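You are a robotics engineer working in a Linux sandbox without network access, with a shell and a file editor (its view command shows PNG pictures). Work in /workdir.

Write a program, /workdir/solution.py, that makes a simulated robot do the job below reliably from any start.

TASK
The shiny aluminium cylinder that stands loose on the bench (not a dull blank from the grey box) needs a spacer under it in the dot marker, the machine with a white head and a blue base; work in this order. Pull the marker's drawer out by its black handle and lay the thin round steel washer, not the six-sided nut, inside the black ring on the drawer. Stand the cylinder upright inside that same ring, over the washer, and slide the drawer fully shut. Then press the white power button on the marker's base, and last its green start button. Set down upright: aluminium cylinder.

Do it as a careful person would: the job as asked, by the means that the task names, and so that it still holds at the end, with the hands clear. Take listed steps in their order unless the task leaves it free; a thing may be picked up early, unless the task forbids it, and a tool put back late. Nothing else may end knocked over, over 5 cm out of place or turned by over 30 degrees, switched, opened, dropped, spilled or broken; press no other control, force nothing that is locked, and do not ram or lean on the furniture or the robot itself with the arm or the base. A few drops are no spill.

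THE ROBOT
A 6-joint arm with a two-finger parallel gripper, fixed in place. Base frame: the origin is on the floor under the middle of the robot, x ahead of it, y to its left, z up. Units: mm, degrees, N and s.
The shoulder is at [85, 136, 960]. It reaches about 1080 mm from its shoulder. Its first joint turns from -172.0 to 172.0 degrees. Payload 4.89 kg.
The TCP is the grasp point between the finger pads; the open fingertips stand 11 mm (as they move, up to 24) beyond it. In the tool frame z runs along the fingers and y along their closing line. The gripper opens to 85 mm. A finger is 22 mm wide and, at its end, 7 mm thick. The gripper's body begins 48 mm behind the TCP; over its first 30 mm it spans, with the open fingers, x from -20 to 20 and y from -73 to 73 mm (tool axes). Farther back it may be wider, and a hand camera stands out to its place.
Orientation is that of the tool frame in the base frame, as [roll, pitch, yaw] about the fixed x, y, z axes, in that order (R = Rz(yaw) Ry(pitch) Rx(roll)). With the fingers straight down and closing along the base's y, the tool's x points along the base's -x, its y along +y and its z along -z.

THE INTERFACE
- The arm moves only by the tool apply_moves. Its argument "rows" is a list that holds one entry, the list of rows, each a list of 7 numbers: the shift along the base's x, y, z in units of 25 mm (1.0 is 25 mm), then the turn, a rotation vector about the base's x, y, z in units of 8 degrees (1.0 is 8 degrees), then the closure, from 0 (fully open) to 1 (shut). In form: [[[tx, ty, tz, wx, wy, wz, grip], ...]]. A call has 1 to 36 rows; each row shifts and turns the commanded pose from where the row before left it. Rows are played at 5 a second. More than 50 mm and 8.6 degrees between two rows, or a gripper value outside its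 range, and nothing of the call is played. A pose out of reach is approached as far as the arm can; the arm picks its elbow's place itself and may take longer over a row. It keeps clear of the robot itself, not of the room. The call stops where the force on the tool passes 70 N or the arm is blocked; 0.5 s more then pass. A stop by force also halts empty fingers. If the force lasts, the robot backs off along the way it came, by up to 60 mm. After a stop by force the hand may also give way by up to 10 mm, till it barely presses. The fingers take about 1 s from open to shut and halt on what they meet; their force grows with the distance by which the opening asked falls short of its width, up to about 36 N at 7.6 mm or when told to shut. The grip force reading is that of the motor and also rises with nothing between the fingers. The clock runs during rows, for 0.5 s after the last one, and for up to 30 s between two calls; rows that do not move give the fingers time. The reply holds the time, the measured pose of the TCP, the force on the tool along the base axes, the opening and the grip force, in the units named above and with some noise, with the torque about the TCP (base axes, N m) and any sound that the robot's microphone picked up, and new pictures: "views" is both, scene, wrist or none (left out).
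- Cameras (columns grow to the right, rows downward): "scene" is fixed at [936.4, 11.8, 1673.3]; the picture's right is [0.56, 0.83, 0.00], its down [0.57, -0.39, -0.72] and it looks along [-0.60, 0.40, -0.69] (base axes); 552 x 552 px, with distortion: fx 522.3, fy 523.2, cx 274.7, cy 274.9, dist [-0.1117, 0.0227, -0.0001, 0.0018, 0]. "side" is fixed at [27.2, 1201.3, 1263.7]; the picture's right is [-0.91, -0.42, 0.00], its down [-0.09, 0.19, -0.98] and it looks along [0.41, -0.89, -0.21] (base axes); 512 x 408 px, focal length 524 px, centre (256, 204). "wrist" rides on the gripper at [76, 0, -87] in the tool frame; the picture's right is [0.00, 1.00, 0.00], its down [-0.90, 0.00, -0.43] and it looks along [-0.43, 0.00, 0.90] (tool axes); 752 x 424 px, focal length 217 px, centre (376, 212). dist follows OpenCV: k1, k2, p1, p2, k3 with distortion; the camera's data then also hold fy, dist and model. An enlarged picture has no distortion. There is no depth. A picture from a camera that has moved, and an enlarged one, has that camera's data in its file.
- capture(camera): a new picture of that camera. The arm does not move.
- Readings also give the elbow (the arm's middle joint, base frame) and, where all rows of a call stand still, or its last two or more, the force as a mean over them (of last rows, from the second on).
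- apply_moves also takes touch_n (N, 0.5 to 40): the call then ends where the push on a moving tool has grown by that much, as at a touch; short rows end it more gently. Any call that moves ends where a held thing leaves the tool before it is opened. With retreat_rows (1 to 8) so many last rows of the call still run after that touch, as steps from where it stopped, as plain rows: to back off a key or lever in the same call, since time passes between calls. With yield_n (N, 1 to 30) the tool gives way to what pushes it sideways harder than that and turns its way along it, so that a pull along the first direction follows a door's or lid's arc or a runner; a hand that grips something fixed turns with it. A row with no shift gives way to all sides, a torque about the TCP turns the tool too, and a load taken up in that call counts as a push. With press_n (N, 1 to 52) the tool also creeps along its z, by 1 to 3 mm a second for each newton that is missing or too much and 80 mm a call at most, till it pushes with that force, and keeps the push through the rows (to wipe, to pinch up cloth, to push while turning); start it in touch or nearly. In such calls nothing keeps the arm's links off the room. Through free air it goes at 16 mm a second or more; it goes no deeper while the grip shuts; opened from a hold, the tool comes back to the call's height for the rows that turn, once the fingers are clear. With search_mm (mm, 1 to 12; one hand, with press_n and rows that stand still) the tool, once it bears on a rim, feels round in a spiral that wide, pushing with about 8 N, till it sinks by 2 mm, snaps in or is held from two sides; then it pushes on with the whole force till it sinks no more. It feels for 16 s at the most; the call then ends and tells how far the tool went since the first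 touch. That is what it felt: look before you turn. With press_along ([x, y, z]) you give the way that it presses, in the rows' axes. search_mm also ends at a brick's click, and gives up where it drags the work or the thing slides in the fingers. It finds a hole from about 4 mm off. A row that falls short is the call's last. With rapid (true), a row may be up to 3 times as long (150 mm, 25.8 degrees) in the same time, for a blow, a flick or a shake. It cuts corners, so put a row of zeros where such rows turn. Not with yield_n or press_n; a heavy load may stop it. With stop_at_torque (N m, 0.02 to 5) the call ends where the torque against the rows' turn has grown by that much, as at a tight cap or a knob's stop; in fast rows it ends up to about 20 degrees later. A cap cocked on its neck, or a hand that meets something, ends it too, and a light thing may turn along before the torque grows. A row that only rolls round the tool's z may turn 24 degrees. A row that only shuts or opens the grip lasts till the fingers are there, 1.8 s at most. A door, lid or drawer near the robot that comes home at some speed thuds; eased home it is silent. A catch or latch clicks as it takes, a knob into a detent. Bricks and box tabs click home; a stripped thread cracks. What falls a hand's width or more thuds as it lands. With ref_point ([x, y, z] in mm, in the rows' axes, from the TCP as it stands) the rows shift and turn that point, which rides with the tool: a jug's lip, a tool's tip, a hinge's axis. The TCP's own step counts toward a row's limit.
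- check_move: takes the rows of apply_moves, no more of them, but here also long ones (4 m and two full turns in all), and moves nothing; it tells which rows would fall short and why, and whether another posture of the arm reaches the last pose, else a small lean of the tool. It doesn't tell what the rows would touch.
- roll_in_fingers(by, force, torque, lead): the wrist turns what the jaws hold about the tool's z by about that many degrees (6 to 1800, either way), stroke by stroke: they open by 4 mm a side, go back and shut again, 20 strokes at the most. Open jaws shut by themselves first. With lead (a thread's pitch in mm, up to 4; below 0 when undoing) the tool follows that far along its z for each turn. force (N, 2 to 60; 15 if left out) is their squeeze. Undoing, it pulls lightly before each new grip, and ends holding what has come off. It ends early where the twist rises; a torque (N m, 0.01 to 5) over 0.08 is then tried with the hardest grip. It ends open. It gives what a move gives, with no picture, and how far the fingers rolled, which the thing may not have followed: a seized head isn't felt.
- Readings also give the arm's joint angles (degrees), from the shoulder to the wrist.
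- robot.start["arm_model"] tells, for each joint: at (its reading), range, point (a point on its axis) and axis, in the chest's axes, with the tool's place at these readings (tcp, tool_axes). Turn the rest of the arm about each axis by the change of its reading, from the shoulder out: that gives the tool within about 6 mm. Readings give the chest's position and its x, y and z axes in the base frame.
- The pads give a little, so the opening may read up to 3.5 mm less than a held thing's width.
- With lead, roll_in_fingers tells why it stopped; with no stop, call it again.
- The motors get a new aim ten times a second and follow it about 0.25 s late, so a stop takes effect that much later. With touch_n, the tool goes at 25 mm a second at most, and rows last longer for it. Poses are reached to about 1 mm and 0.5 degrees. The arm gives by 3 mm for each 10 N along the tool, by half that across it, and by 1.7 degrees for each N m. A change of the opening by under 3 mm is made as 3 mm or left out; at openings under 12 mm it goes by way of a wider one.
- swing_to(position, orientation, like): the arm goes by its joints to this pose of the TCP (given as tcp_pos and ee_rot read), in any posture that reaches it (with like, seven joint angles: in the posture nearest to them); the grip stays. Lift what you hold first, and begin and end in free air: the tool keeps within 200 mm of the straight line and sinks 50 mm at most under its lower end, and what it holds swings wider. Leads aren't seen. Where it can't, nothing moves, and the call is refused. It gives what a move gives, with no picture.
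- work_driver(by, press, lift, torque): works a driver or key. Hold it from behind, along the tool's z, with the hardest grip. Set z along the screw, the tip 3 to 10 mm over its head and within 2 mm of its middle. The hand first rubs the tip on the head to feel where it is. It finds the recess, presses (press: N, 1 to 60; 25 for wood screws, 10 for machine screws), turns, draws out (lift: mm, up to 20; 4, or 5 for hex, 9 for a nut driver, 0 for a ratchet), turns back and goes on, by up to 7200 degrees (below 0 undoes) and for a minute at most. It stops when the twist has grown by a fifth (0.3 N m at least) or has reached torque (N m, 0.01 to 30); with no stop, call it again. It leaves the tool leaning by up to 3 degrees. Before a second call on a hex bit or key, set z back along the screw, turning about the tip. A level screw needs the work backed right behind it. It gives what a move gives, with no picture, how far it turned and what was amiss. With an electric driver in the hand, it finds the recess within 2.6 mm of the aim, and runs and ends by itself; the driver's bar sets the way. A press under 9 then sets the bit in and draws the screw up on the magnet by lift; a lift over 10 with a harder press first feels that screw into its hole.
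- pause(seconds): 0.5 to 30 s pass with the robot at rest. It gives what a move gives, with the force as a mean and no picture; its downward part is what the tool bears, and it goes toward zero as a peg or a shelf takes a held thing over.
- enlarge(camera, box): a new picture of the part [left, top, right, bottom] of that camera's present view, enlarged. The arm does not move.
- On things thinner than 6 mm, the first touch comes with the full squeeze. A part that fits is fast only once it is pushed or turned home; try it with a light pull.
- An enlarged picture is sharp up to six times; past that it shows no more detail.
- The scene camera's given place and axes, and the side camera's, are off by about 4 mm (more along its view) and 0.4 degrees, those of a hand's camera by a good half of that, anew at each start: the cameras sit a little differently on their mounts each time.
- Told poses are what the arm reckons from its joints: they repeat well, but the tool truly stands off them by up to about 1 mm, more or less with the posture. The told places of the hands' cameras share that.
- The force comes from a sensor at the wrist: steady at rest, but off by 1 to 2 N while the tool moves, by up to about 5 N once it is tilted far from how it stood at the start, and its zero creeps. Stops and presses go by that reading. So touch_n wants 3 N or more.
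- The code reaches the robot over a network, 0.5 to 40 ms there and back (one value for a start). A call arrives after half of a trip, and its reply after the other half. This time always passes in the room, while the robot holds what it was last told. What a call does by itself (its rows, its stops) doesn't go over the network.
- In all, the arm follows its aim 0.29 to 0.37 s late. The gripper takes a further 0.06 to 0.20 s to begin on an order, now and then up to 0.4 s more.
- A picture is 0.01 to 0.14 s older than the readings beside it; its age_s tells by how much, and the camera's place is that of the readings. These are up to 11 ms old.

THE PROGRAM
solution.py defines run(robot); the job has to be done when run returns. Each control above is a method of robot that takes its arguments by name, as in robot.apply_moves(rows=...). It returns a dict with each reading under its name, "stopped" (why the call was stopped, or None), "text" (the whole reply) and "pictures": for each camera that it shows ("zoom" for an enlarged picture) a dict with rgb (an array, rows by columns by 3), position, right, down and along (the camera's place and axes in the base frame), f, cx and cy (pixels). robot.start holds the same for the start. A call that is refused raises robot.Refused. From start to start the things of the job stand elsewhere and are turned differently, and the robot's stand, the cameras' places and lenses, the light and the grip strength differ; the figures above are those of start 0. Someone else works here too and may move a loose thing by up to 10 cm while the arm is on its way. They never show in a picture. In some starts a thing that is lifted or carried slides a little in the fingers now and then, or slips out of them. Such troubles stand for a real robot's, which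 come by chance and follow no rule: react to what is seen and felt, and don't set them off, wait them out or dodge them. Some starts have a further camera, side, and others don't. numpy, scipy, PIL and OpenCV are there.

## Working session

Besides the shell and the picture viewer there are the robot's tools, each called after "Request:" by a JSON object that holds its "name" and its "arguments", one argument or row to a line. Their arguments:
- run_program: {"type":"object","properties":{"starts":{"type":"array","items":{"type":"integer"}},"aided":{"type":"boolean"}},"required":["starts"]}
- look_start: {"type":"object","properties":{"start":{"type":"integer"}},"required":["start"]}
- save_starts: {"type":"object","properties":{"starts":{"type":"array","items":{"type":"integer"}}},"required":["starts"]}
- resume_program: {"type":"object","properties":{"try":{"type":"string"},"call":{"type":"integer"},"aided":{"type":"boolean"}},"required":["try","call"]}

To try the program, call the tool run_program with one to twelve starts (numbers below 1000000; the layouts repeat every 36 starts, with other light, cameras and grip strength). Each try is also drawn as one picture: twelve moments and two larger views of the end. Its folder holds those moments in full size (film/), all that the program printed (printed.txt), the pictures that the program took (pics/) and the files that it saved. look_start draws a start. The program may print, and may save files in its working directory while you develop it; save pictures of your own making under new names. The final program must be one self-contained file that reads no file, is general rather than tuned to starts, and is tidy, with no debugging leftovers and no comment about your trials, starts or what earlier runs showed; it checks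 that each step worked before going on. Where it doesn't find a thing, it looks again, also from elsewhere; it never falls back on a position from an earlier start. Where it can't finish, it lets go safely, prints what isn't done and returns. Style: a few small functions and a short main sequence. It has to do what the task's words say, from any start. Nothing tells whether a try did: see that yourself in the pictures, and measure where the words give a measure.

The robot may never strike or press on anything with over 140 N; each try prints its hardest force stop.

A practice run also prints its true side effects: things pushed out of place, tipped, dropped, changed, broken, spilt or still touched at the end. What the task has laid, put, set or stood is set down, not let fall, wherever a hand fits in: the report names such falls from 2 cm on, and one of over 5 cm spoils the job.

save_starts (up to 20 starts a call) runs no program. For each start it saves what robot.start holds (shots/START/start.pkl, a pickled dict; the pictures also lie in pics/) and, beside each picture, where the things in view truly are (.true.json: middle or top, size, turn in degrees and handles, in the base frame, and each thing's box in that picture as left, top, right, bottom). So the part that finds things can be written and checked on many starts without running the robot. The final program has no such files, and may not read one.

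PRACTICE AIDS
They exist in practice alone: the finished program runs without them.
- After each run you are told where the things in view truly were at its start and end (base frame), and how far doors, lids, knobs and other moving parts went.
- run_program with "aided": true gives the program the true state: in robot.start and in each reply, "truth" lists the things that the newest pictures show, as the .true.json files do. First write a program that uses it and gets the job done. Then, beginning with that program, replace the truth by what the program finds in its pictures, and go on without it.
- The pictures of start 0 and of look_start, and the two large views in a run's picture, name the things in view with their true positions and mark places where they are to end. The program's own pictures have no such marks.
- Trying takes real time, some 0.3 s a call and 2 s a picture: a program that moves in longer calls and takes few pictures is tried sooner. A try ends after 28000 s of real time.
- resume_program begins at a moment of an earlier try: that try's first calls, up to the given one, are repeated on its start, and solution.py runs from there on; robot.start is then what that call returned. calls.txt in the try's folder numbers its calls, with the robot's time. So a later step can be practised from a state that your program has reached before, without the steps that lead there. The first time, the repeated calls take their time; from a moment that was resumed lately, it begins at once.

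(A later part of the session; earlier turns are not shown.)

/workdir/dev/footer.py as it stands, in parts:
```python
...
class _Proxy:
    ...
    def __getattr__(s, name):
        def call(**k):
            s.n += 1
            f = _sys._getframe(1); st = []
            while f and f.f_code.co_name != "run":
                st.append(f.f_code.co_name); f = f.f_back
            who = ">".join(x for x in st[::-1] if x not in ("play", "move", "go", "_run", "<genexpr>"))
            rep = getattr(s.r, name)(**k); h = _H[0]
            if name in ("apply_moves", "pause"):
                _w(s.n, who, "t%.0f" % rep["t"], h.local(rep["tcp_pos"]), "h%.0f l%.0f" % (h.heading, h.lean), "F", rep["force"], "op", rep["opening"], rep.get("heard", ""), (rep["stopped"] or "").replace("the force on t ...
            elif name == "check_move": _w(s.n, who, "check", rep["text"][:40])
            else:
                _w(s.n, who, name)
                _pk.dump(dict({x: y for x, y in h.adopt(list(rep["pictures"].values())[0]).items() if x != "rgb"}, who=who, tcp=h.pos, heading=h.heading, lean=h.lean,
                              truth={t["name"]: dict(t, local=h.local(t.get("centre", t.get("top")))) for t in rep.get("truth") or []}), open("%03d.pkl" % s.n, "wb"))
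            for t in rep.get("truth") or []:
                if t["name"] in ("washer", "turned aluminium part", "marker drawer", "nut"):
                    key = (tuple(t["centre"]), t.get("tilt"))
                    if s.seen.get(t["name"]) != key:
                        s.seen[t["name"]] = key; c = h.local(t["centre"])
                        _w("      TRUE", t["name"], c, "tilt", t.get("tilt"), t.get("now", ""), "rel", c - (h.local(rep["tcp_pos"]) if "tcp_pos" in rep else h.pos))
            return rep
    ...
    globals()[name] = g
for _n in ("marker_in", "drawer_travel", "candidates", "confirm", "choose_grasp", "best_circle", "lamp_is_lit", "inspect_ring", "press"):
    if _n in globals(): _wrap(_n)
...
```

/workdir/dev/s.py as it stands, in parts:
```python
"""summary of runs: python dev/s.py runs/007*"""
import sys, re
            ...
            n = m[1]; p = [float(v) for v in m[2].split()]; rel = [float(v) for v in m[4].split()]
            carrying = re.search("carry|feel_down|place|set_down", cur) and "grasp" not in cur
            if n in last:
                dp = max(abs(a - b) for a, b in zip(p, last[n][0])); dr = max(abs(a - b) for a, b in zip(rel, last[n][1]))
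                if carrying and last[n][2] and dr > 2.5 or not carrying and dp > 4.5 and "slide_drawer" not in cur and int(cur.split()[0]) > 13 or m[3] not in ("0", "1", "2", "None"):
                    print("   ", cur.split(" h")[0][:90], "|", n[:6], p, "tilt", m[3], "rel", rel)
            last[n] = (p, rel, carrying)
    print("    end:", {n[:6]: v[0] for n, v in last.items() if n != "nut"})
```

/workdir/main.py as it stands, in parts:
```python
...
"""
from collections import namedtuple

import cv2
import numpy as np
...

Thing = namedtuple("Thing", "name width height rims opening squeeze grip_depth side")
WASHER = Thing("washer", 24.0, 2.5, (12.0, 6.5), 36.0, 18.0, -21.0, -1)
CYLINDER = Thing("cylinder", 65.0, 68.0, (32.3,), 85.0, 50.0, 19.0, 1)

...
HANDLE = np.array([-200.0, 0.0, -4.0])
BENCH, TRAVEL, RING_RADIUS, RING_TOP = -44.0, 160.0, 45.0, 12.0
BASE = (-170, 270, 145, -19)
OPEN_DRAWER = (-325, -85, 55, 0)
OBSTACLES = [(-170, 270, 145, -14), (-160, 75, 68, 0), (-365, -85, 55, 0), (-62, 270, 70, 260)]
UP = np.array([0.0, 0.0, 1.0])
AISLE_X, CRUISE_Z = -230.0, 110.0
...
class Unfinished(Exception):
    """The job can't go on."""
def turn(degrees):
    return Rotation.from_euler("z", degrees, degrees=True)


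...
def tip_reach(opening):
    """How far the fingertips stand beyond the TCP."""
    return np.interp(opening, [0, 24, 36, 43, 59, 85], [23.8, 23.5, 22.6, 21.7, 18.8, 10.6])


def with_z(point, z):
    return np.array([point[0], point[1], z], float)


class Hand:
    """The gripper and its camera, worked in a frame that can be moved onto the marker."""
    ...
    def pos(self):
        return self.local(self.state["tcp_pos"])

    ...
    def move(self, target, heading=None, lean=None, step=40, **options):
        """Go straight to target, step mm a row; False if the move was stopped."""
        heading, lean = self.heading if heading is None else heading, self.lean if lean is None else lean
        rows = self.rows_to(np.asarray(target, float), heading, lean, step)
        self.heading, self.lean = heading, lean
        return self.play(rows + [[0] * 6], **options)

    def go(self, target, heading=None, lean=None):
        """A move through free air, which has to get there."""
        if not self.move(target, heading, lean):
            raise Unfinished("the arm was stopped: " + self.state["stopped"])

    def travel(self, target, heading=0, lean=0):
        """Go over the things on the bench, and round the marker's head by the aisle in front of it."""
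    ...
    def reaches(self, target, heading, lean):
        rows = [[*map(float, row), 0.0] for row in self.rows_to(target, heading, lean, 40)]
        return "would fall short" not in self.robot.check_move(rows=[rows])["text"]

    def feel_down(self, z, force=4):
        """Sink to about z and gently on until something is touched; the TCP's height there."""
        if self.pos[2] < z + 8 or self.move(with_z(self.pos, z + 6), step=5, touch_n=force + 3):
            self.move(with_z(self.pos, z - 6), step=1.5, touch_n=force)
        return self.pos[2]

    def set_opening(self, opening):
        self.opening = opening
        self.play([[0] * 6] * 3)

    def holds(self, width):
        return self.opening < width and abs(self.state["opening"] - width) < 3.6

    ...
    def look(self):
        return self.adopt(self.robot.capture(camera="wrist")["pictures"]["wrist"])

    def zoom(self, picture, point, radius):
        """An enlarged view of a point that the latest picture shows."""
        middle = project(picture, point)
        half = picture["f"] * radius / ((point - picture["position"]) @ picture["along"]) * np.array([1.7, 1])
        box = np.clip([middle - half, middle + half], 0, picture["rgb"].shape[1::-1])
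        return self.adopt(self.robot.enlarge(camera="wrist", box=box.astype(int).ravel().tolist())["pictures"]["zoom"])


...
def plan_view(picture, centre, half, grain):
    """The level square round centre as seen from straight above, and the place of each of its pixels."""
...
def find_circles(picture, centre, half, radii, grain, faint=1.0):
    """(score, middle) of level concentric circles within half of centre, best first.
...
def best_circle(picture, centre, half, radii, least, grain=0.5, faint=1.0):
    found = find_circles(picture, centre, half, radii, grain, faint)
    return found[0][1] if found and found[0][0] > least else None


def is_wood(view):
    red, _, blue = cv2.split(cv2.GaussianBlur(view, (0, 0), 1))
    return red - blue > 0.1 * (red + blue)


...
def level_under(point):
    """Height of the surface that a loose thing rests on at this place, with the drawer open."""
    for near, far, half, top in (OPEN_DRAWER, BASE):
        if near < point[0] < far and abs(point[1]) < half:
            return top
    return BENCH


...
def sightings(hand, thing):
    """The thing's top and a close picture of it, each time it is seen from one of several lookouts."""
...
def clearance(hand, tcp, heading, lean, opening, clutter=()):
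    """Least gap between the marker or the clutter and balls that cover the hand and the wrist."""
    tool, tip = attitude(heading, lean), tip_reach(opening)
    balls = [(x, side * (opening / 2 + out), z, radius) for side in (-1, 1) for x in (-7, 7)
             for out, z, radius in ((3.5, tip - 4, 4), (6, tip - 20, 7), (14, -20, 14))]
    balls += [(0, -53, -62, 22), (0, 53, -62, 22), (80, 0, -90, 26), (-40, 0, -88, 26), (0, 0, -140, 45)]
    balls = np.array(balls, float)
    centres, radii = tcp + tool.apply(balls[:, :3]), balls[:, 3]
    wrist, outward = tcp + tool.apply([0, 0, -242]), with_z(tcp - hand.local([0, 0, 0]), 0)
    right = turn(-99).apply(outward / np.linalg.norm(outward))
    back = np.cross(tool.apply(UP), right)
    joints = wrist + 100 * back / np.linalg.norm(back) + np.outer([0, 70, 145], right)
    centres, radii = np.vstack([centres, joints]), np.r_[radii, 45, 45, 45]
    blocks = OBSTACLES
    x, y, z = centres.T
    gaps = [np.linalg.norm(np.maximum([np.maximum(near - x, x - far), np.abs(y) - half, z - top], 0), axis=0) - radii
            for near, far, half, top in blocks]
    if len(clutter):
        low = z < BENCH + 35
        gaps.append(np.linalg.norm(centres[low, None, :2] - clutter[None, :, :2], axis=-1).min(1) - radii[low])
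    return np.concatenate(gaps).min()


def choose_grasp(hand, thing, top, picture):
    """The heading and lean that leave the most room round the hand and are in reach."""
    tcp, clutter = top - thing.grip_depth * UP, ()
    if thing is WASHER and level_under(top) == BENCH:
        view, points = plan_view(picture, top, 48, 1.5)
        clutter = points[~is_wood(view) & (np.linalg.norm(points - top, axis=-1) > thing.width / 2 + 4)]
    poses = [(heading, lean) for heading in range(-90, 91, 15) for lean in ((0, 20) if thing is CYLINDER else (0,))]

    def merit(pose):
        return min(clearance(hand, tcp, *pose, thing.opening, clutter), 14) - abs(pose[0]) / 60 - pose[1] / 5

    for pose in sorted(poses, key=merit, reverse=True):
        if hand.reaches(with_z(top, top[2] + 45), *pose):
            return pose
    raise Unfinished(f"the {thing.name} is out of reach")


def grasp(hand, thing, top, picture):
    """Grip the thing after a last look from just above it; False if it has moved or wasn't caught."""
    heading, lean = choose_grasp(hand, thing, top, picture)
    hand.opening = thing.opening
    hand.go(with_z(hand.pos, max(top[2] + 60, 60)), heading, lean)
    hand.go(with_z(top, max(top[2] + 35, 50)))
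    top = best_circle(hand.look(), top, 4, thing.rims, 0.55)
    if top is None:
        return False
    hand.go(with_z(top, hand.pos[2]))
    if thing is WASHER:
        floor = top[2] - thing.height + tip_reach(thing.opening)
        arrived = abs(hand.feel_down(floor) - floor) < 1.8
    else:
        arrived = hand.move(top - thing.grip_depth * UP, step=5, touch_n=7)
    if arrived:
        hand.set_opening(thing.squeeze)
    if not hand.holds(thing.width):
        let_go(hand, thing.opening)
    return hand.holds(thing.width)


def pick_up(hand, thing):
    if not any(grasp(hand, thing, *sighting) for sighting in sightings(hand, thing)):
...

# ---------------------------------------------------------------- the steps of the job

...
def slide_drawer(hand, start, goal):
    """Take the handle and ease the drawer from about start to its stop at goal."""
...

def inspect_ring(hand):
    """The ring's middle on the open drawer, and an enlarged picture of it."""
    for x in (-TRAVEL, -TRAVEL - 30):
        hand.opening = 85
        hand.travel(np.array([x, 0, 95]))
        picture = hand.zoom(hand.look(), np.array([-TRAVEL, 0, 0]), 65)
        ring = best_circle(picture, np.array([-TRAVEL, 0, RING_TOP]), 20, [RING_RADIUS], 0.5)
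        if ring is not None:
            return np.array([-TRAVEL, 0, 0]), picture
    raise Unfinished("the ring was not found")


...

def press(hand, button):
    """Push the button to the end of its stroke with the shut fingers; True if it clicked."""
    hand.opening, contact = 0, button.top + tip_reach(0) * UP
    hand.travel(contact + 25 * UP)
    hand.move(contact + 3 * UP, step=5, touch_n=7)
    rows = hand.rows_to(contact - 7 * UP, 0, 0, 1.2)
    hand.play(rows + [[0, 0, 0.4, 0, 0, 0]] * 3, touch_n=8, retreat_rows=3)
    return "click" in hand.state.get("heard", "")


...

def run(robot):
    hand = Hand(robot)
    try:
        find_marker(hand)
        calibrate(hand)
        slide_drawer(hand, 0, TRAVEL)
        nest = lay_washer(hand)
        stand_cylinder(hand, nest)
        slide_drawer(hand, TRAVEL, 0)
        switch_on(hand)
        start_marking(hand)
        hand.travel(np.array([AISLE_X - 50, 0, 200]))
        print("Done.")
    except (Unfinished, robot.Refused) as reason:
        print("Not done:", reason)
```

```bash
cd /workdir && cp main.py dev/main_v2.py && python - <<'EOF'
s = open("main.py").read()
def rep(a, b):
    global s
    assert s.count(a) == 1, (s.count(a), a)
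    s = s.replace(a, b)
def between(a, b, new):
    global s
    i = s.index(a); j = s.index(b, i) if b else len(s)
    s = s[:i] + new + s[j:]
rep("36.0, 18.0, -21.0, -1)", "36.0, 19.0, -21.0, -1)")
rep('''BENCH, TRAVEL, RING_RADIUS, RING_TOP = -44.0, 160.0, 45.0, 12.0
''', '''BENCH, TRAVEL, RING_RADIUS, RING_TOP = -44.0, 160.0, 44.5, 14.0
NEST = np.array([-TRAVEL, 0.0, 0.0])
''')
rep('''    blocks = OBSTACLES
''', '')
rep("for near, far, half, top in blocks]", "for near, far, half, top in OBSTACLES]")
between("def choose_grasp(", "# ---------------------------------------------------------------- the steps", '''def choose_grasp(hand, thing, top, picture):
    """The heading and lean that leave the most room round the hand and are in reach; None if none is."""
    tcp, clutter = top - thing.grip_depth * UP, ()
    leans, turns = ((0,), (0, 12, 25)) if thing is WASHER else ((0, 20), (0,))
    if thing is WASHER and level_under(top) == BENCH:
        view, points = plan_view(picture, top, 48, 1.5)
        clutter = points[~is_wood(view) & (np.linalg.norm(points - top, axis=-1) > thing.width / 2 + 4)]

    def merit(pose):
        heading, lean = pose
        room = min(clearance(hand, tcp, heading + more, lean, thing.opening, clutter) for more in turns)
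        return min(room, 14) - abs(heading) / 60 - lean / 5

    poses = sorted(product(range(-90, 91, 15), leans), key=merit, reverse=True)
    return next((pose for pose in poses if hand.reaches(with_z(top, top[2] + 45), *pose)), None)


def pinch_washer(hand, top):
    """Take the washer with the fingertips on its support, turning the jaws until they bite its narrow rim fully."""
    floor = top[2] - WASHER.height + tip_reach(WASHER.opening)
    if abs(hand.feel_down(floor) - floor) > 1.8:
        return
    hand.set_opening(WASHER.squeeze)
    for _ in range(5):
        if hand.holds(WASHER.width) and hand.state["opening"] > WASHER.width - 0.55:
            hand.set_opening(WASHER.width + 6)
            hand.move(hand.pos, hand.heading + 5)
            hand.set_opening(WASHER.squeeze)


def grasp(hand, thing, top, picture):
    """Grip the thing after a last look from just above it; False if it has moved or wasn't caught."""
    pose = choose_grasp(hand, thing, top, picture)
    if pose is None:
        return False
    hand.opening = thing.opening
    hand.go(with_z(hand.pos, max(top[2] + 60, 60)), *pose)
    hand.go(with_z(top, max(top[2] + 35, 50)))
    top = best_circle(hand.look(), top, 4, thing.rims, 0.55)
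    if top is None:
        return False
    hand.go(with_z(top, hand.pos[2]))
    if thing is WASHER:
        pinch_washer(hand, top)
    elif hand.move(top - thing.grip_depth * UP, step=5, touch_n=7):
        hand.set_opening(thing.squeeze)
    if not hand.holds(thing.width):
        let_go(hand, thing.opening)
    return hand.holds(thing.width)


def let_go(hand, opening):
    hand.set_opening(opening)
    hand.go(with_z(hand.pos, max(hand.pos[2] + 20, min(hand.pos[2] + 60, CRUISE_Z))))


def route_to_ring(start):
    """Waypoints from a grasp: low round the base, up beside the drawer, then across to the ring."""
    x, y, z = start
    level = level_under(start)
    places = [(x, y, z + 22), (min(x, -215), y, z + 22), (-215, np.clip(y, -102, 102), z + 22)]
    places = places if level == BENCH else [start]
    high = z - level + RING_TOP + 10
    places = np.array([start, *places, with_z(places[-1], high), with_z(NEST, high)])
    return places[1:][np.linalg.norm(np.diff(places, axis=0), axis=1) > 0.5]


def slip(hand, thing):
    """How the held thing has shifted along the pads. The washer's rim is too narrow to shift and stay held."""
    if thing is WASHER:
        return np.zeros(3)
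    picture, taken = hand.look(), hand.pos + thing.grip_depth * UP
    fits = [fit for rise in range(-32, 14) for fit in find_circles(picture, taken + rise * UP, 10, [FACE_RADIUS], 0.6)]
    shift = max(fits, key=lambda fit: fit[0], default=(0, taken))[1] - taken
    ahead = turn(hand.heading).apply([1, 0, 0])
    return with_z(ahead * (shift @ ahead), shift[2])


def put_in_ring(hand, thing):
    """Fetch the thing and set it down in the ring, or, if it slides in the fingers, where it then is."""
    if not any(grasp(hand, thing, *sighting) for sighting in sightings(hand, thing)):
        raise Unfinished(f"the {thing.name} could not be found and picked up")
    route = route_to_ring(hand.pos)
    for place in route[:-1]:
        if not (hand.move(place, step=30) and hand.holds(thing.width) and slip(hand, thing)[2] > -4):
            break
    else:
        if hand.move(route[-1], step=30) and hand.holds(thing.width):
            hand.move(with_z(NEST - slip(hand, thing), hand.pos[2]))
    if hand.holds(thing.width):
        hand.feel_down(level_under(hand.pos) + thing.height - thing.grip_depth + 1, thing.set_down_force)
    let_go(hand, thing.opening)


''')
between("def inspect_ring(", "def press(", '''def washer_in_ring(hand):
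    """The washer's top if it lies in the ring, from an enlarged view."""
    for back in (0, 30):
        hand.opening = 85
        hand.travel(NEST + [-back, 0, 95])
        picture = hand.zoom(hand.look(), NEST, 65)
        if best_circle(picture, NEST + RING_TOP * UP, 4, [RING_RADIUS], 0.5) is not None:
            return best_circle(picture, NEST + WASHER.height * UP, 25, WASHER.rims, 0.38, grain=0.3, faint=0.5)
    raise Unfinished("the ring is not where the open drawer should have it")


def centre_washer(hand, top):
    """Draw the washer to the middle of the ring under the shut fingertips."""
    offset, hand.opening = with_z(top - NEST, 0), 0
    hand.go(NEST + 0.8 * offset + 50 * UP)
    hand.feel_down(WASHER.height + tip_reach(0))
    hand.move(hand.pos - offset, step=2, press_n=5)
    hand.go(hand.pos + 40 * UP)


def lay_washer(hand):
    for _ in range(16):
        top = washer_in_ring(hand)
        if top is None:
            put_in_ring(hand, WASHER)
        elif np.linalg.norm((top - NEST)[:2]) > 5:
            centre_washer(hand, top)
        else:
            return
    raise Unfinished("the washer does not lie in the middle of the ring")


def stand_cylinder(hand):
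    seated = NEST + (WASHER.height + CYLINDER.height) * UP
    for _ in range(10):
        put_in_ring(hand, CYLINDER)
        hand.travel(NEST + 125 * UP)
        top = best_circle(hand.look(), seated, 15, CYLINDER.rims, 0.68)
        if top is not None and np.linalg.norm(top - seated) < 4.5:
            return
    raise Unfinished("the cylinder does not stand in the ring")


''')
between("def run(robot):", None, '''def withdraw(hand):
    """Open the fingers and lift the hand clear."""
    hand.set_opening(min(hand.state["opening"] + 20, 85))
    hand.move(with_z(hand.pos, max(hand.pos[2], CRUISE_Z + 40)))


STEPS = [
    ("find the marker", find_marker),
    ("measure its place", calibrate),
    ("pull the drawer out", lambda hand: slide_drawer(hand, 0, TRAVEL)),
    ("lay the washer in the ring", lay_washer),
    ("stand the cylinder on it", stand_cylinder),
    ("shut the drawer", lambda hand: slide_drawer(hand, TRAVEL, 0)),
    ("press the power button", switch_on),
    ("press the start button", start_marking),
]


def run(robot):
    hand = Hand(robot)
    for index, (_, step) in enumerate(STEPS):
        try:
            step(hand)
        except (Unfinished, robot.Refused) as reason:
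            print(f"Stopped because {reason}. Not done:", "; ".join(name for name, _ in STEPS[index:]))
            break
    else:
        print("Done.")
    withdraw(hand)
''')
rep('''Thing = namedtuple("Thing", "name width height rims opening squeeze grip_depth side")
WASHER = Thing("washer", 24.0, 2.5, (12.0, 6.5), 36.0, 19.0, -21.0, -1)
CYLINDER = Thing("cylinder", 65.0, 68.0, (32.3,), 85.0, 50.0, 19.0, 1)''',
'''Thing = namedtuple("Thing", "name width height rims opening squeeze grip_depth set_down_force side")
WASHER = Thing("washer", width=24.0, height=2.5, rims=(12.0, 6.5), opening=36.0, squeeze=19.0,
               grip_depth=-21.0, set_down_force=4, side=-1)
CYLINDER = Thing("cylinder", width=65.0, height=68.0, rims=(32.3,), opening=85.0, squeeze=0.0,
                 grip_depth=19.0, set_down_force=9, side=1)
FACE_RADIUS = 30.5  # of the cylinder's top, inside its chamfer''')
rep("from collections import namedtuple\n", "from collections import namedtuple\nfrom itertools import product\n")
rep('''hand.state.get("heard", "")''', '''(hand.state.get("heard") or "")''')
open("main.py", "w").write(s)
f = open("dev/footer.py").read()
f = f.replace('"inspect_ring", "press")', '"slip", "press")').replace('"_run", "<genexpr>")', '"_run", "<genexpr>", "<lambda>")')
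open("dev/footer.py", "w").write(f)
t = open("dev/s.py").read()
t = t.replace('''carrying = re.search("carry|feel_down|place|set_down", cur) and "grasp" not in cur''', '''carrying = "put_in_ring" in cur and not re.search("grasp|sightings|let_go", cur)''')
t = t.replace('''not carrying and dp > 4.5 and''', '''not carrying and dp > 4.5 and not ("set_opening" in cur and abs(rel[0]) + abs(rel[1]) < 4) and''')
t = t.replace('''    print("    end:",''', '''    n = lambda k: sum(k in l for l in calls)
    print("    pinches", n("pinch_washer>set_opening"), "lookouts", n("sightings>look"), "releases", n("put_in_ring>let_go>set_op"), "drags", n("centre_washer>feel"), "slip", [l.split("slip")[1].strip() for l in L if "= slip" in l and "[0. 0. 0.]" not in l and abs(float(l.split("[")[1].split("]")[0].split()[2]) - 2) > 2.5], end="")
    print("    end:",''')
open("dev/s.py", "w").write(t)
EOF
cat main.py dev/footer.py > solution.py && python -c "import solution" && rm -f log.txt; wc -l main.py
```

```text
623 main.py
```

Request:
{"name": "run_program", "arguments": {
  "starts": [1,5,12,13,17,18],
  "aided": true
}}

```text
start 1: the program ran to its end; ended at 256 s after 175 calls; force stops 0; side effects: none; picture: runs/014_start1/film.png
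truly, at the start (base frame, mm): marker drawer middle [601.0, 629.0, 939.0], slid to 0.0 (shut 0.0, open 160.0); washer middle [597.0, 280.0, 901.0], turned 25.0 degrees; marker nest top [636.0, 665.0, 944.0], turned 45.0 degrees; turned aluminium part middle [328.0, 621.0, 934.0], turned 140.0 degrees; marker power button middle [470.0, 654.0, 935.0], slid to -0.0 (shut 0.0, open 4.0); marker start button middle [626.0, 499.0, 935.0], slid to -0.0 (shut 0.0, open 4.0)
truly, at the end (base frame, mm): marker drawer middle [601.0, 629.0, 939.0], slid to 0.0 (shut 0.0, open 160.0); washer middle [637.0, 663.0, 945.0], turned 20.0 degrees; marker nest top [636.0, 665.0, 944.0], turned 45.0 degrees; turned aluminium part middle [635.0, 666.0, 981.0], turned 139.0 degrees; marker power button middle [470.0, 654.0, 935.0], slid to -0.0 (shut 0.0, open 4.0); marker start button middle [626.0, 499.0, 935.0], slid to -0.0 (shut 0.0, open 4.0); marking stylus middle [636.0, 665.0, 1052.0], slid to -0.0 (shut 0.0, open 24.0); nut middle [738.0, 393.0, 904.0], turned 45.0 degrees; bench scale middle [792.0, 283.0, 909.0], turned -45.0 degrees; raw aluminium blank middle [961.0, 501.0, 938.0], turned 169.0 degrees; bench scale tare button middle [770.0, 183.0, 919.0], slid to -0.0 (shut 0.0, open 2.0); raw aluminium blank middle [1026.0, 566.0, 938.0], turned -160.0 degrees; raw aluminium blank middle [1028.0, 434.0, 938.0], turned 107.0 degrees
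truly, parts that move: marker drawer slides from 0 (shut) to 160 (open) mm: 0 at the start, 0 to 160 on the way, 0 at the end; marker power button slides from 0 (shut) to 4 (open) mm: -0 at the start, -0 to -0 on the way, -0 at the end; marker start button slides from 0 (shut) to 4 (open) mm: -0 at the start, -0 to -0 on the way, -0 at the end; marking stylus slides from 0 (shut) to 24 (open) mm: -0 at the start, -0 to 15.5 on the way, -0 at the end; bench scale tare button slides from 0 (shut) to 2 (open) mm: -0 at the start, -0 to -0 on the way, -0 at the end; left side bench drawer slides from 0 (shut) to 425 (open) mm: 0 at the start, 0 to 0 on the way, 0 at the end
Done.

start 5: the program ran to its end; ended at 187 s after 127 calls; force stops 0; side effects: none; picture: runs/014_start5/film.png
truly, at the start (base frame, mm): marker drawer middle [530.0, 629.0, 939.0], slid to 0.0 (shut 0.0, open 160.0); washer middle [575.0, 365.0, 901.0], turned 169.0 degrees; marker nest top [566.0, 665.0, 944.0], turned 45.0 degrees; turned aluminium part middle [260.0, 624.0, 934.0], turned -140.0 degrees; marker power button middle [400.0, 654.0, 935.0], slid to -0.0 (shut 0.0, open 4.0); marker start button middle [555.0, 498.0, 935.0], slid to -0.0 (shut 0.0, open 4.0); bench scale tare button middle [699.0, 183.0, 919.0], slid to -0.0 (shut 0.0, open 2.0)
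truly, at the end (base frame, mm): marker drawer middle [530.0, 629.0, 939.0], slid to 0.0 (shut 0.0, open 160.0); washer middle [565.0, 664.0, 945.0], turned 169.0 degrees; marker nest top [566.0, 665.0, 944.0], turned 45.0 degrees; turned aluminium part middle [565.0, 665.0, 981.0], turned -140.0 degrees; marker power button middle [400.0, 654.0, 935.0], slid to -0.0 (shut 0.0, open 4.0); marker start button middle [555.0, 498.0, 935.0], slid to -0.0 (shut 0.0, open 4.0); nut middle [701.0, 488.0, 904.0], turned 45.0 degrees; bench scale middle [721.0, 283.0, 909.0], turned -45.0 degrees; left side bench drawer middle [617.0, 411.0, 777.0], slid to 0.0 (shut 0.0, open 425.0); raw aluminium blank middle [890.0, 501.0, 938.0], turned 169.0 degrees; bench scale tare button middle [699.0, 183.0, 919.0], slid to -0.0 (shut 0.0, open 2.0); raw aluminium blank middle [955.0, 566.0, 938.0], turned -160.0 degrees; raw aluminium blank middle [958.0, 434.0, 938.0], turned 107.0 degrees
truly, parts that move: marker drawer slides from 0 (shut) to 160 (open) mm: 0 at the start, 0 to 160 on the way, 0 at the end; marker power button slides from 0 (shut) to 4 (open) mm: -0 at the start, -0 to -0 on the way, -0 at the end; marker start button slides from 0 (shut) to 4 (open) mm: -0 at the start, -0 to -0 on the way, -0 at the end; bench scale tare button slides from 0 (shut) to 2 (open) mm: -0 at the start, -0 to -0 on the way, -0 at the end; left side bench drawer slides from 0 (shut) to 425 (open) mm: 0 at the start, 0 to 0 on the way, 0 at the end; marking stylus slides from 0 (shut) to 24 (open) mm: -0 at the start, -0 to 15.5 on the way, -0 at the end
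Done.

start 12: the program ran to its end; ended at 175 s after 119 calls; force stops 0; side effects: none; picture: runs/014_start12/film.png
truly, at the start (base frame, mm): marker drawer middle [601.0, 629.0, 939.0], slid to 0.0 (shut 0.0, open 160.0); washer middle [610.0, 313.0, 901.0], turned -173.0 degrees; marker nest top [637.0, 665.0, 944.0], turned 45.0 degrees; turned aluminium part middle [305.0, 685.0, 934.0], turned 45.0 degrees; marker power button middle [470.0, 654.0, 935.0], slid to -0.0 (shut 0.0, open 4.0); marker start button middle [626.0, 498.0, 935.0], slid to -0.0 (shut 0.0, open 4.0)
truly, at the end (base frame, mm): marker drawer middle [601.0, 629.0, 939.0], slid to 0.0 (shut 0.0, open 160.0); washer middle [636.0, 664.0, 945.0], turned -174.0 degrees; marker nest top [637.0, 665.0, 944.0], turned 45.0 degrees; turned aluminium part middle [637.0, 665.0, 981.0], turned 45.0 degrees; marker power button middle [470.0, 654.0, 935.0], slid to -0.0 (shut 0.0, open 4.0); marker start button middle [626.0, 498.0, 935.0], slid to -0.0 (shut 0.0, open 4.0); marking stylus middle [637.0, 665.0, 1052.0], slid to -0.0 (shut 0.0, open 24.0); nut middle [673.0, 459.0, 904.0], turned 45.0 degrees; bench scale middle [792.0, 283.0, 909.0], turned -45.0 degrees; left side bench drawer middle [688.0, 411.0, 777.0], slid to 0.0 (shut 0.0, open 425.0); raw aluminium blank middle [961.0, 501.0, 938.0], turned 169.0 degrees; bench scale tare button middle [770.0, 183.0, 919.0], slid to -0.0 (shut 0.0, open 2.0); raw aluminium blank middle [1026.0, 566.0, 938.0], turned -160.0 degrees; raw aluminium blank middle [1028.0, 434.0, 938.0], turned 107.0 degrees
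truly, parts that move: marker drawer slides from 0 (shut) to 160 (open) mm: 0 at the start, 0 to 160 on the way, 0 at the end; marker power button slides from 0 (shut) to 4 (open) mm: -0 at the start, -0 to -0 on the way, -0 at the end; marker start button slides from 0 (shut) to 4 (open) mm: -0 at the start, -0 to -0 on the way, -0 at the end; marking stylus slides from 0 (shut) to 24 (open) mm: -0 at the start, -0 to 15.5 on the way, -0 at the end; left side bench drawer slides from 0 (shut) to 425 (open) mm: 0 at the start, 0 to 0 on the way, 0 at the end; bench scale tare button slides from 0 (shut) to 2 (open) mm: -0 at the start, -0 to -0 on the way, -0 at the end
Done.

start 13: the program ran to its end; ended at 193 s after 136 calls; force stops 0; side effects: none; picture: runs/014_start13/film.png
truly, at the start (base frame, mm): marker drawer middle [601.0, 629.0, 939.0], slid to 0.0 (shut 0.0, open 160.0); washer middle [595.0, 271.0, 901.0], turned -133.0 degrees; marker nest top [637.0, 665.0, 944.0], turned 45.0 degrees; turned aluminium part middle [315.0, 675.0, 934.0], turned 45.0 degrees; marker power button middle [470.0, 654.0, 935.0], slid to -0.0 (shut 0.0, open 4.0); marker start button middle [626.0, 498.0, 935.0], slid to -0.0 (shut 0.0, open 4.0)
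truly, at the end (base frame, mm): marker drawer middle [601.0, 629.0, 939.0], slid to 0.0 (shut 0.0, open 160.0); washer middle [636.0, 664.0, 945.0], turned -144.0 degrees; marker nest top [637.0, 665.0, 944.0], turned 45.0 degrees; turned aluminium part middle [635.0, 664.0, 981.0], turned 45.0 degrees; marker power button middle [470.0, 654.0, 935.0], slid to -0.0 (shut 0.0, open 4.0); marker start button middle [626.0, 498.0, 935.0], slid to -0.0 (shut 0.0, open 4.0); marking stylus middle [637.0, 665.0, 1052.0], slid to -0.0 (shut 0.0, open 24.0); nut middle [682.0, 449.0, 904.0], turned 45.0 degrees; bench scale middle [792.0, 283.0, 909.0], turned -45.0 degrees; left side bench drawer middle [688.0, 411.0, 777.0], slid to 0.0 (shut 0.0, open 425.0); raw aluminium blank middle [961.0, 501.0, 938.0], turned 169.0 degrees; bench scale tare button middle [770.0, 183.0, 919.0], slid to -0.0 (shut 0.0, open 2.0); raw aluminium blank middle [1028.0, 434.0, 938.0], turned 107.0 degrees
truly, parts that move: marker drawer slides from 0 (shut) to 160 (open) mm: 0 at the start, 0 to 160 on the way, 0 at the end; marker power button slides from 0 (shut) to 4 (open) mm: -0 at the start, -0 to -0 on the way, -0 at the end; marker start button slides from 0 (shut) to 4 (open) mm: -0 at the start, -0 to -0 on the way, -0 at the end; marking stylus slides from 0 (shut) to 24 (open) mm: -0 at the start, -0 to 15.5 on the way, -0 at the end; left side bench drawer slides from 0 (shut) to 425 (open) mm: 0 at the start, 0 to 0 on the way, 0 at the end; bench scale tare button slides from 0 (shut) to 2 (open) mm: -0 at the start, -0 to -0 on the way, -0 at the end
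Done.

start 17: the program ran to its end; ended at 189 s after 138 calls; force stops 0; side effects: none; picture: runs/014_start17/film.png
truly, at the start (base frame, mm): marker drawer middle [601.0, 629.0, 939.0], slid to 0.0 (shut 0.0, open 160.0); washer middle [602.0, 252.0, 901.0], turned 135.0 degrees; marker nest top [637.0, 665.0, 944.0], turned 45.0 degrees; turned aluminium part middle [329.0, 665.0, 934.0], turned 135.0 degrees; marker power button middle [470.0, 654.0, 935.0], slid to -0.0 (shut 0.0, open 4.0); marker start button middle [626.0, 498.0, 935.0], slid to -0.0 (shut 0.0, open 4.0)
truly, at the end (base frame, mm): marker drawer middle [601.0, 629.0, 939.0], slid to 0.0 (shut 0.0, open 160.0); washer middle [637.0, 664.0, 945.0], turned 134.0 degrees; marker nest top [637.0, 665.0, 944.0], turned 45.0 degrees; turned aluminium part middle [636.0, 663.0, 981.0], turned 139.0 degrees; marker power button middle [470.0, 654.0, 935.0], slid to -0.0 (shut 0.0, open 4.0); marker start button middle [626.0, 498.0, 935.0], slid to -0.0 (shut 0.0, open 4.0); nut middle [740.0, 457.0, 904.0], turned 45.0 degrees; bench scale middle [792.0, 283.0, 909.0], turned -45.0 degrees; left side bench drawer middle [688.0, 411.0, 777.0], slid to 0.0 (shut 0.0, open 425.0); raw aluminium blank middle [961.0, 501.0, 938.0], turned 169.0 degrees; bench scale tare button middle [770.0, 183.0, 919.0], slid to -0.0 (shut 0.0, open 2.0); raw aluminium blank middle [1028.0, 434.0, 938.0], turned 107.0 degrees
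truly, parts that move: marker drawer slides from 0 (shut) to 160 (open) mm: 0 at the start, 0 to 160 on the way, 0 at the end; marker power button slides from 0 (shut) to 4 (open) mm: -0 at the start, -0 to -0 on the way, -0 at the end; marker start button slides from 0 (shut) to 4 (open) mm: -0 at the start, -0 to -0 on the way, -0 at the end; left side bench drawer slides from 0 (shut) to 425 (open) mm: 0 at the start, 0 to 0 on the way, 0 at the end; bench scale tare button slides from 0 (shut) to 2 (open) mm: -0 at the start, -0 to -0 on the way, -0 at the end
Done.

start 18: the program ran to its end; ended at 186 s after 130 calls; force stops 0; side effects: none; picture: runs/014_start18/film.png
truly, at the start (base frame, mm): marker drawer middle [601.0, 629.0, 939.0], slid to 0.0 (shut 0.0, open 160.0); washer middle [584.0, 385.0, 901.0], turned 139.0 degrees; marker nest top [637.0, 665.0, 944.0], turned 45.0 degrees; turned aluminium part middle [445.0, 818.0, 934.0], turned 134.0 degrees; marker power button middle [470.0, 654.0, 935.0], slid to -0.0 (shut 0.0, open 4.0); marker start button middle [626.0, 498.0, 935.0], slid to -0.0 (shut 0.0, open 4.0)
truly, at the end (base frame, mm): marker drawer middle [601.0, 629.0, 939.0], slid to 0.0 (shut 0.0, open 160.0); washer middle [636.0, 664.0, 945.0], turned 139.0 degrees; marker nest top [637.0, 665.0, 944.0], turned 45.0 degrees; turned aluminium part middle [636.0, 663.0, 981.0], turned 133.0 degrees; marker power button middle [470.0, 654.0, 935.0], slid to -0.0 (shut 0.0, open 4.0); marker start button middle [626.0, 498.0, 935.0], slid to -0.0 (shut 0.0, open 4.0); nut middle [758.0, 475.0, 904.0], turned 45.0 degrees; bench scale middle [792.0, 283.0, 909.0], turned -45.0 degrees; left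 side bench drawer middle [688.0, 411.0, 777.0], slid to 0.0 (shut 0.0, open 425.0); raw aluminium blank middle [961.0, 501.0, 938.0], turned 169.0 degrees; bench scale tare button middle [770.0, 183.0, 919.0], slid to -0.0 (shut 0.0, open 2.0); raw aluminium blank middle [1026.0, 566.0, 938.0], turned -160.0 degrees; raw aluminium blank middle [1028.0, 434.0, 938.0], turned 107.0 degrees
truly, parts that move: marker drawer slides from 0 (shut) to 160 (open) mm: 0 at the start, 0 to 160 on the way, 0 at the end; marker power button slides from 0 (shut) to 4 (open) mm: -0 at the start, -0 to -0 on the way, -0 at the end; marker start button slides from 0 (shut) to 4 (open) mm: -0 at the start, -0 to -0 on the way, -0 at the end; marking stylus slides from 0 (shut) to 24 (open) mm: -0 at the start, -0 to 15.5 on the way, -0 at the end; left side bench drawer slides from 0 (shut) to 425 (open) mm: 0 at the start, 0 to 0 on the way, 0 at the end; bench scale tare button slides from 0 (shut) to 2 (open) mm: -0 at the start, -0 to -0 on the way, -0 at the end
Done.
```

```bash
cd /workdir && python dev/s.py runs/014*
```

```text
== runs/014_start1 175 calls Done. cpu 2.905090791 mount [ 0.5  1.3 -2.1 -0.2  0.1 -0.1]
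    62 lay_washer>put_in_ring t98 [-214.4 -102.    48.1] h25 l0 F [0.5, 0.1, -0.7] op 18.9  stopped in row 3: the held thing left the tool; the commanded pose is now the measured one
    62 lay_washer>put_in_ring t98 [-214.4 -102.    48.1] | washer [-222.0, -83.6, -42.1] tilt 0 rel [-7.6, 18.4, -90.2]
    83 lay_washer>put_in_ring>grasp>pinch_washer>set_opening t125 [-222.6  -83.6  -17.9] h80 l0 F [0.8, -0.1, 0.6] op 20.1  stopped in row 3: the held thing left the tool; the commanded pose is now the me
    pinches 17 lookouts 9 releases 3 drags 0 slip []    end: {'washer': [0.3, -1.3, 1.9], 'turned': [1.0, 2.3, 37.9]}
== runs/014_start12 119 calls Done. cpu 2.202960989 mount [-0.7  0.   0.  -0.1  0.   0. ]
    pinches 3 lookouts 4 releases 2 drags 0 slip []    end: {'washer': [0.3, -0.5, 0.8], 'turned': [1.7, -0.5, 36.8]}
== runs/014_start13 136 calls Done. cpu 2.423475277 mount [-0.3  0.4 -0.7 -0.3 -0.1  0. ]
    42 lay_washer>put_in_ring>grasp>pinch_washer>feel_down t65 [-305.5 -250.3  -16. ] | washer [-217.2, -217.9, -43.4] tilt 0 rel [88.2, 32.4, -27.4]
    pinches 4 lookouts 7 releases 2 drags 0 slip []    end: {'washer': [-0.1, 0.5, 0.6], 'turned': [-0.8, 1.2, 36.6]}
== runs/014_start17 138 calls Done. cpu 2.742424219 mount [-1.4  1.4  2.  -0.3  0.  -0. ]
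    72 stand_cylinder>put_in_ring>grasp t101 [-257.6  218.    84.1] | turned [-164.5, 228.1, -10.2] tilt 0 rel [93.1, 10.1, -94.3]
    73 stand_cylinder>put_in_ring>grasp t103 [-216.6  217.4   59.1] | turned [-132.7, 234.5, -10.2] tilt 0 rel [83.9, 17.0, -69.3]
    pinches 7 lookouts 7 releases 2 drags 0 slip []    end: {'washer': [0.7, -1.1, 0.8], 'turned': [-0.7, -1.1, 36.8]}
== runs/014_start18 130 calls Done. cpu 2.348512239 mount [-0.1 -0.5 -2.1 -0.1  0.   0. ]
    94 stand_cylinder>put_in_ring>feel_down t126 [-161.3    0.2   60.3] | turned [-161.5, -1.1, 45.0] tilt 5 rel [-0.2, -1.3, -15.3]
    95 stand_cylinder>put_in_ring>feel_down t127 [-158.3    0.3   57.2] | turned [-158.7, -1.1, 42.0] tilt 11 rel [-0.4, -1.4, -15.2]
    pinches 9 lookouts 4 releases 2 drags 0 slip []    end: {'washer': [-0.3, -1.7, 1.0], 'turned': [-1.0, -2.4, 37.0]}
== runs/014_start5 127 calls Done. cpu 2.203738906 mount [-1.9  1.  -0.5  0.1  0.  -0.1]
    pinches 9 lookouts 4 releases 2 drags 0 slip []    end: {'washer': [-0.8, 0.2, 1.2], 'turned': [-0.1, 0.9, 37.2]}
```

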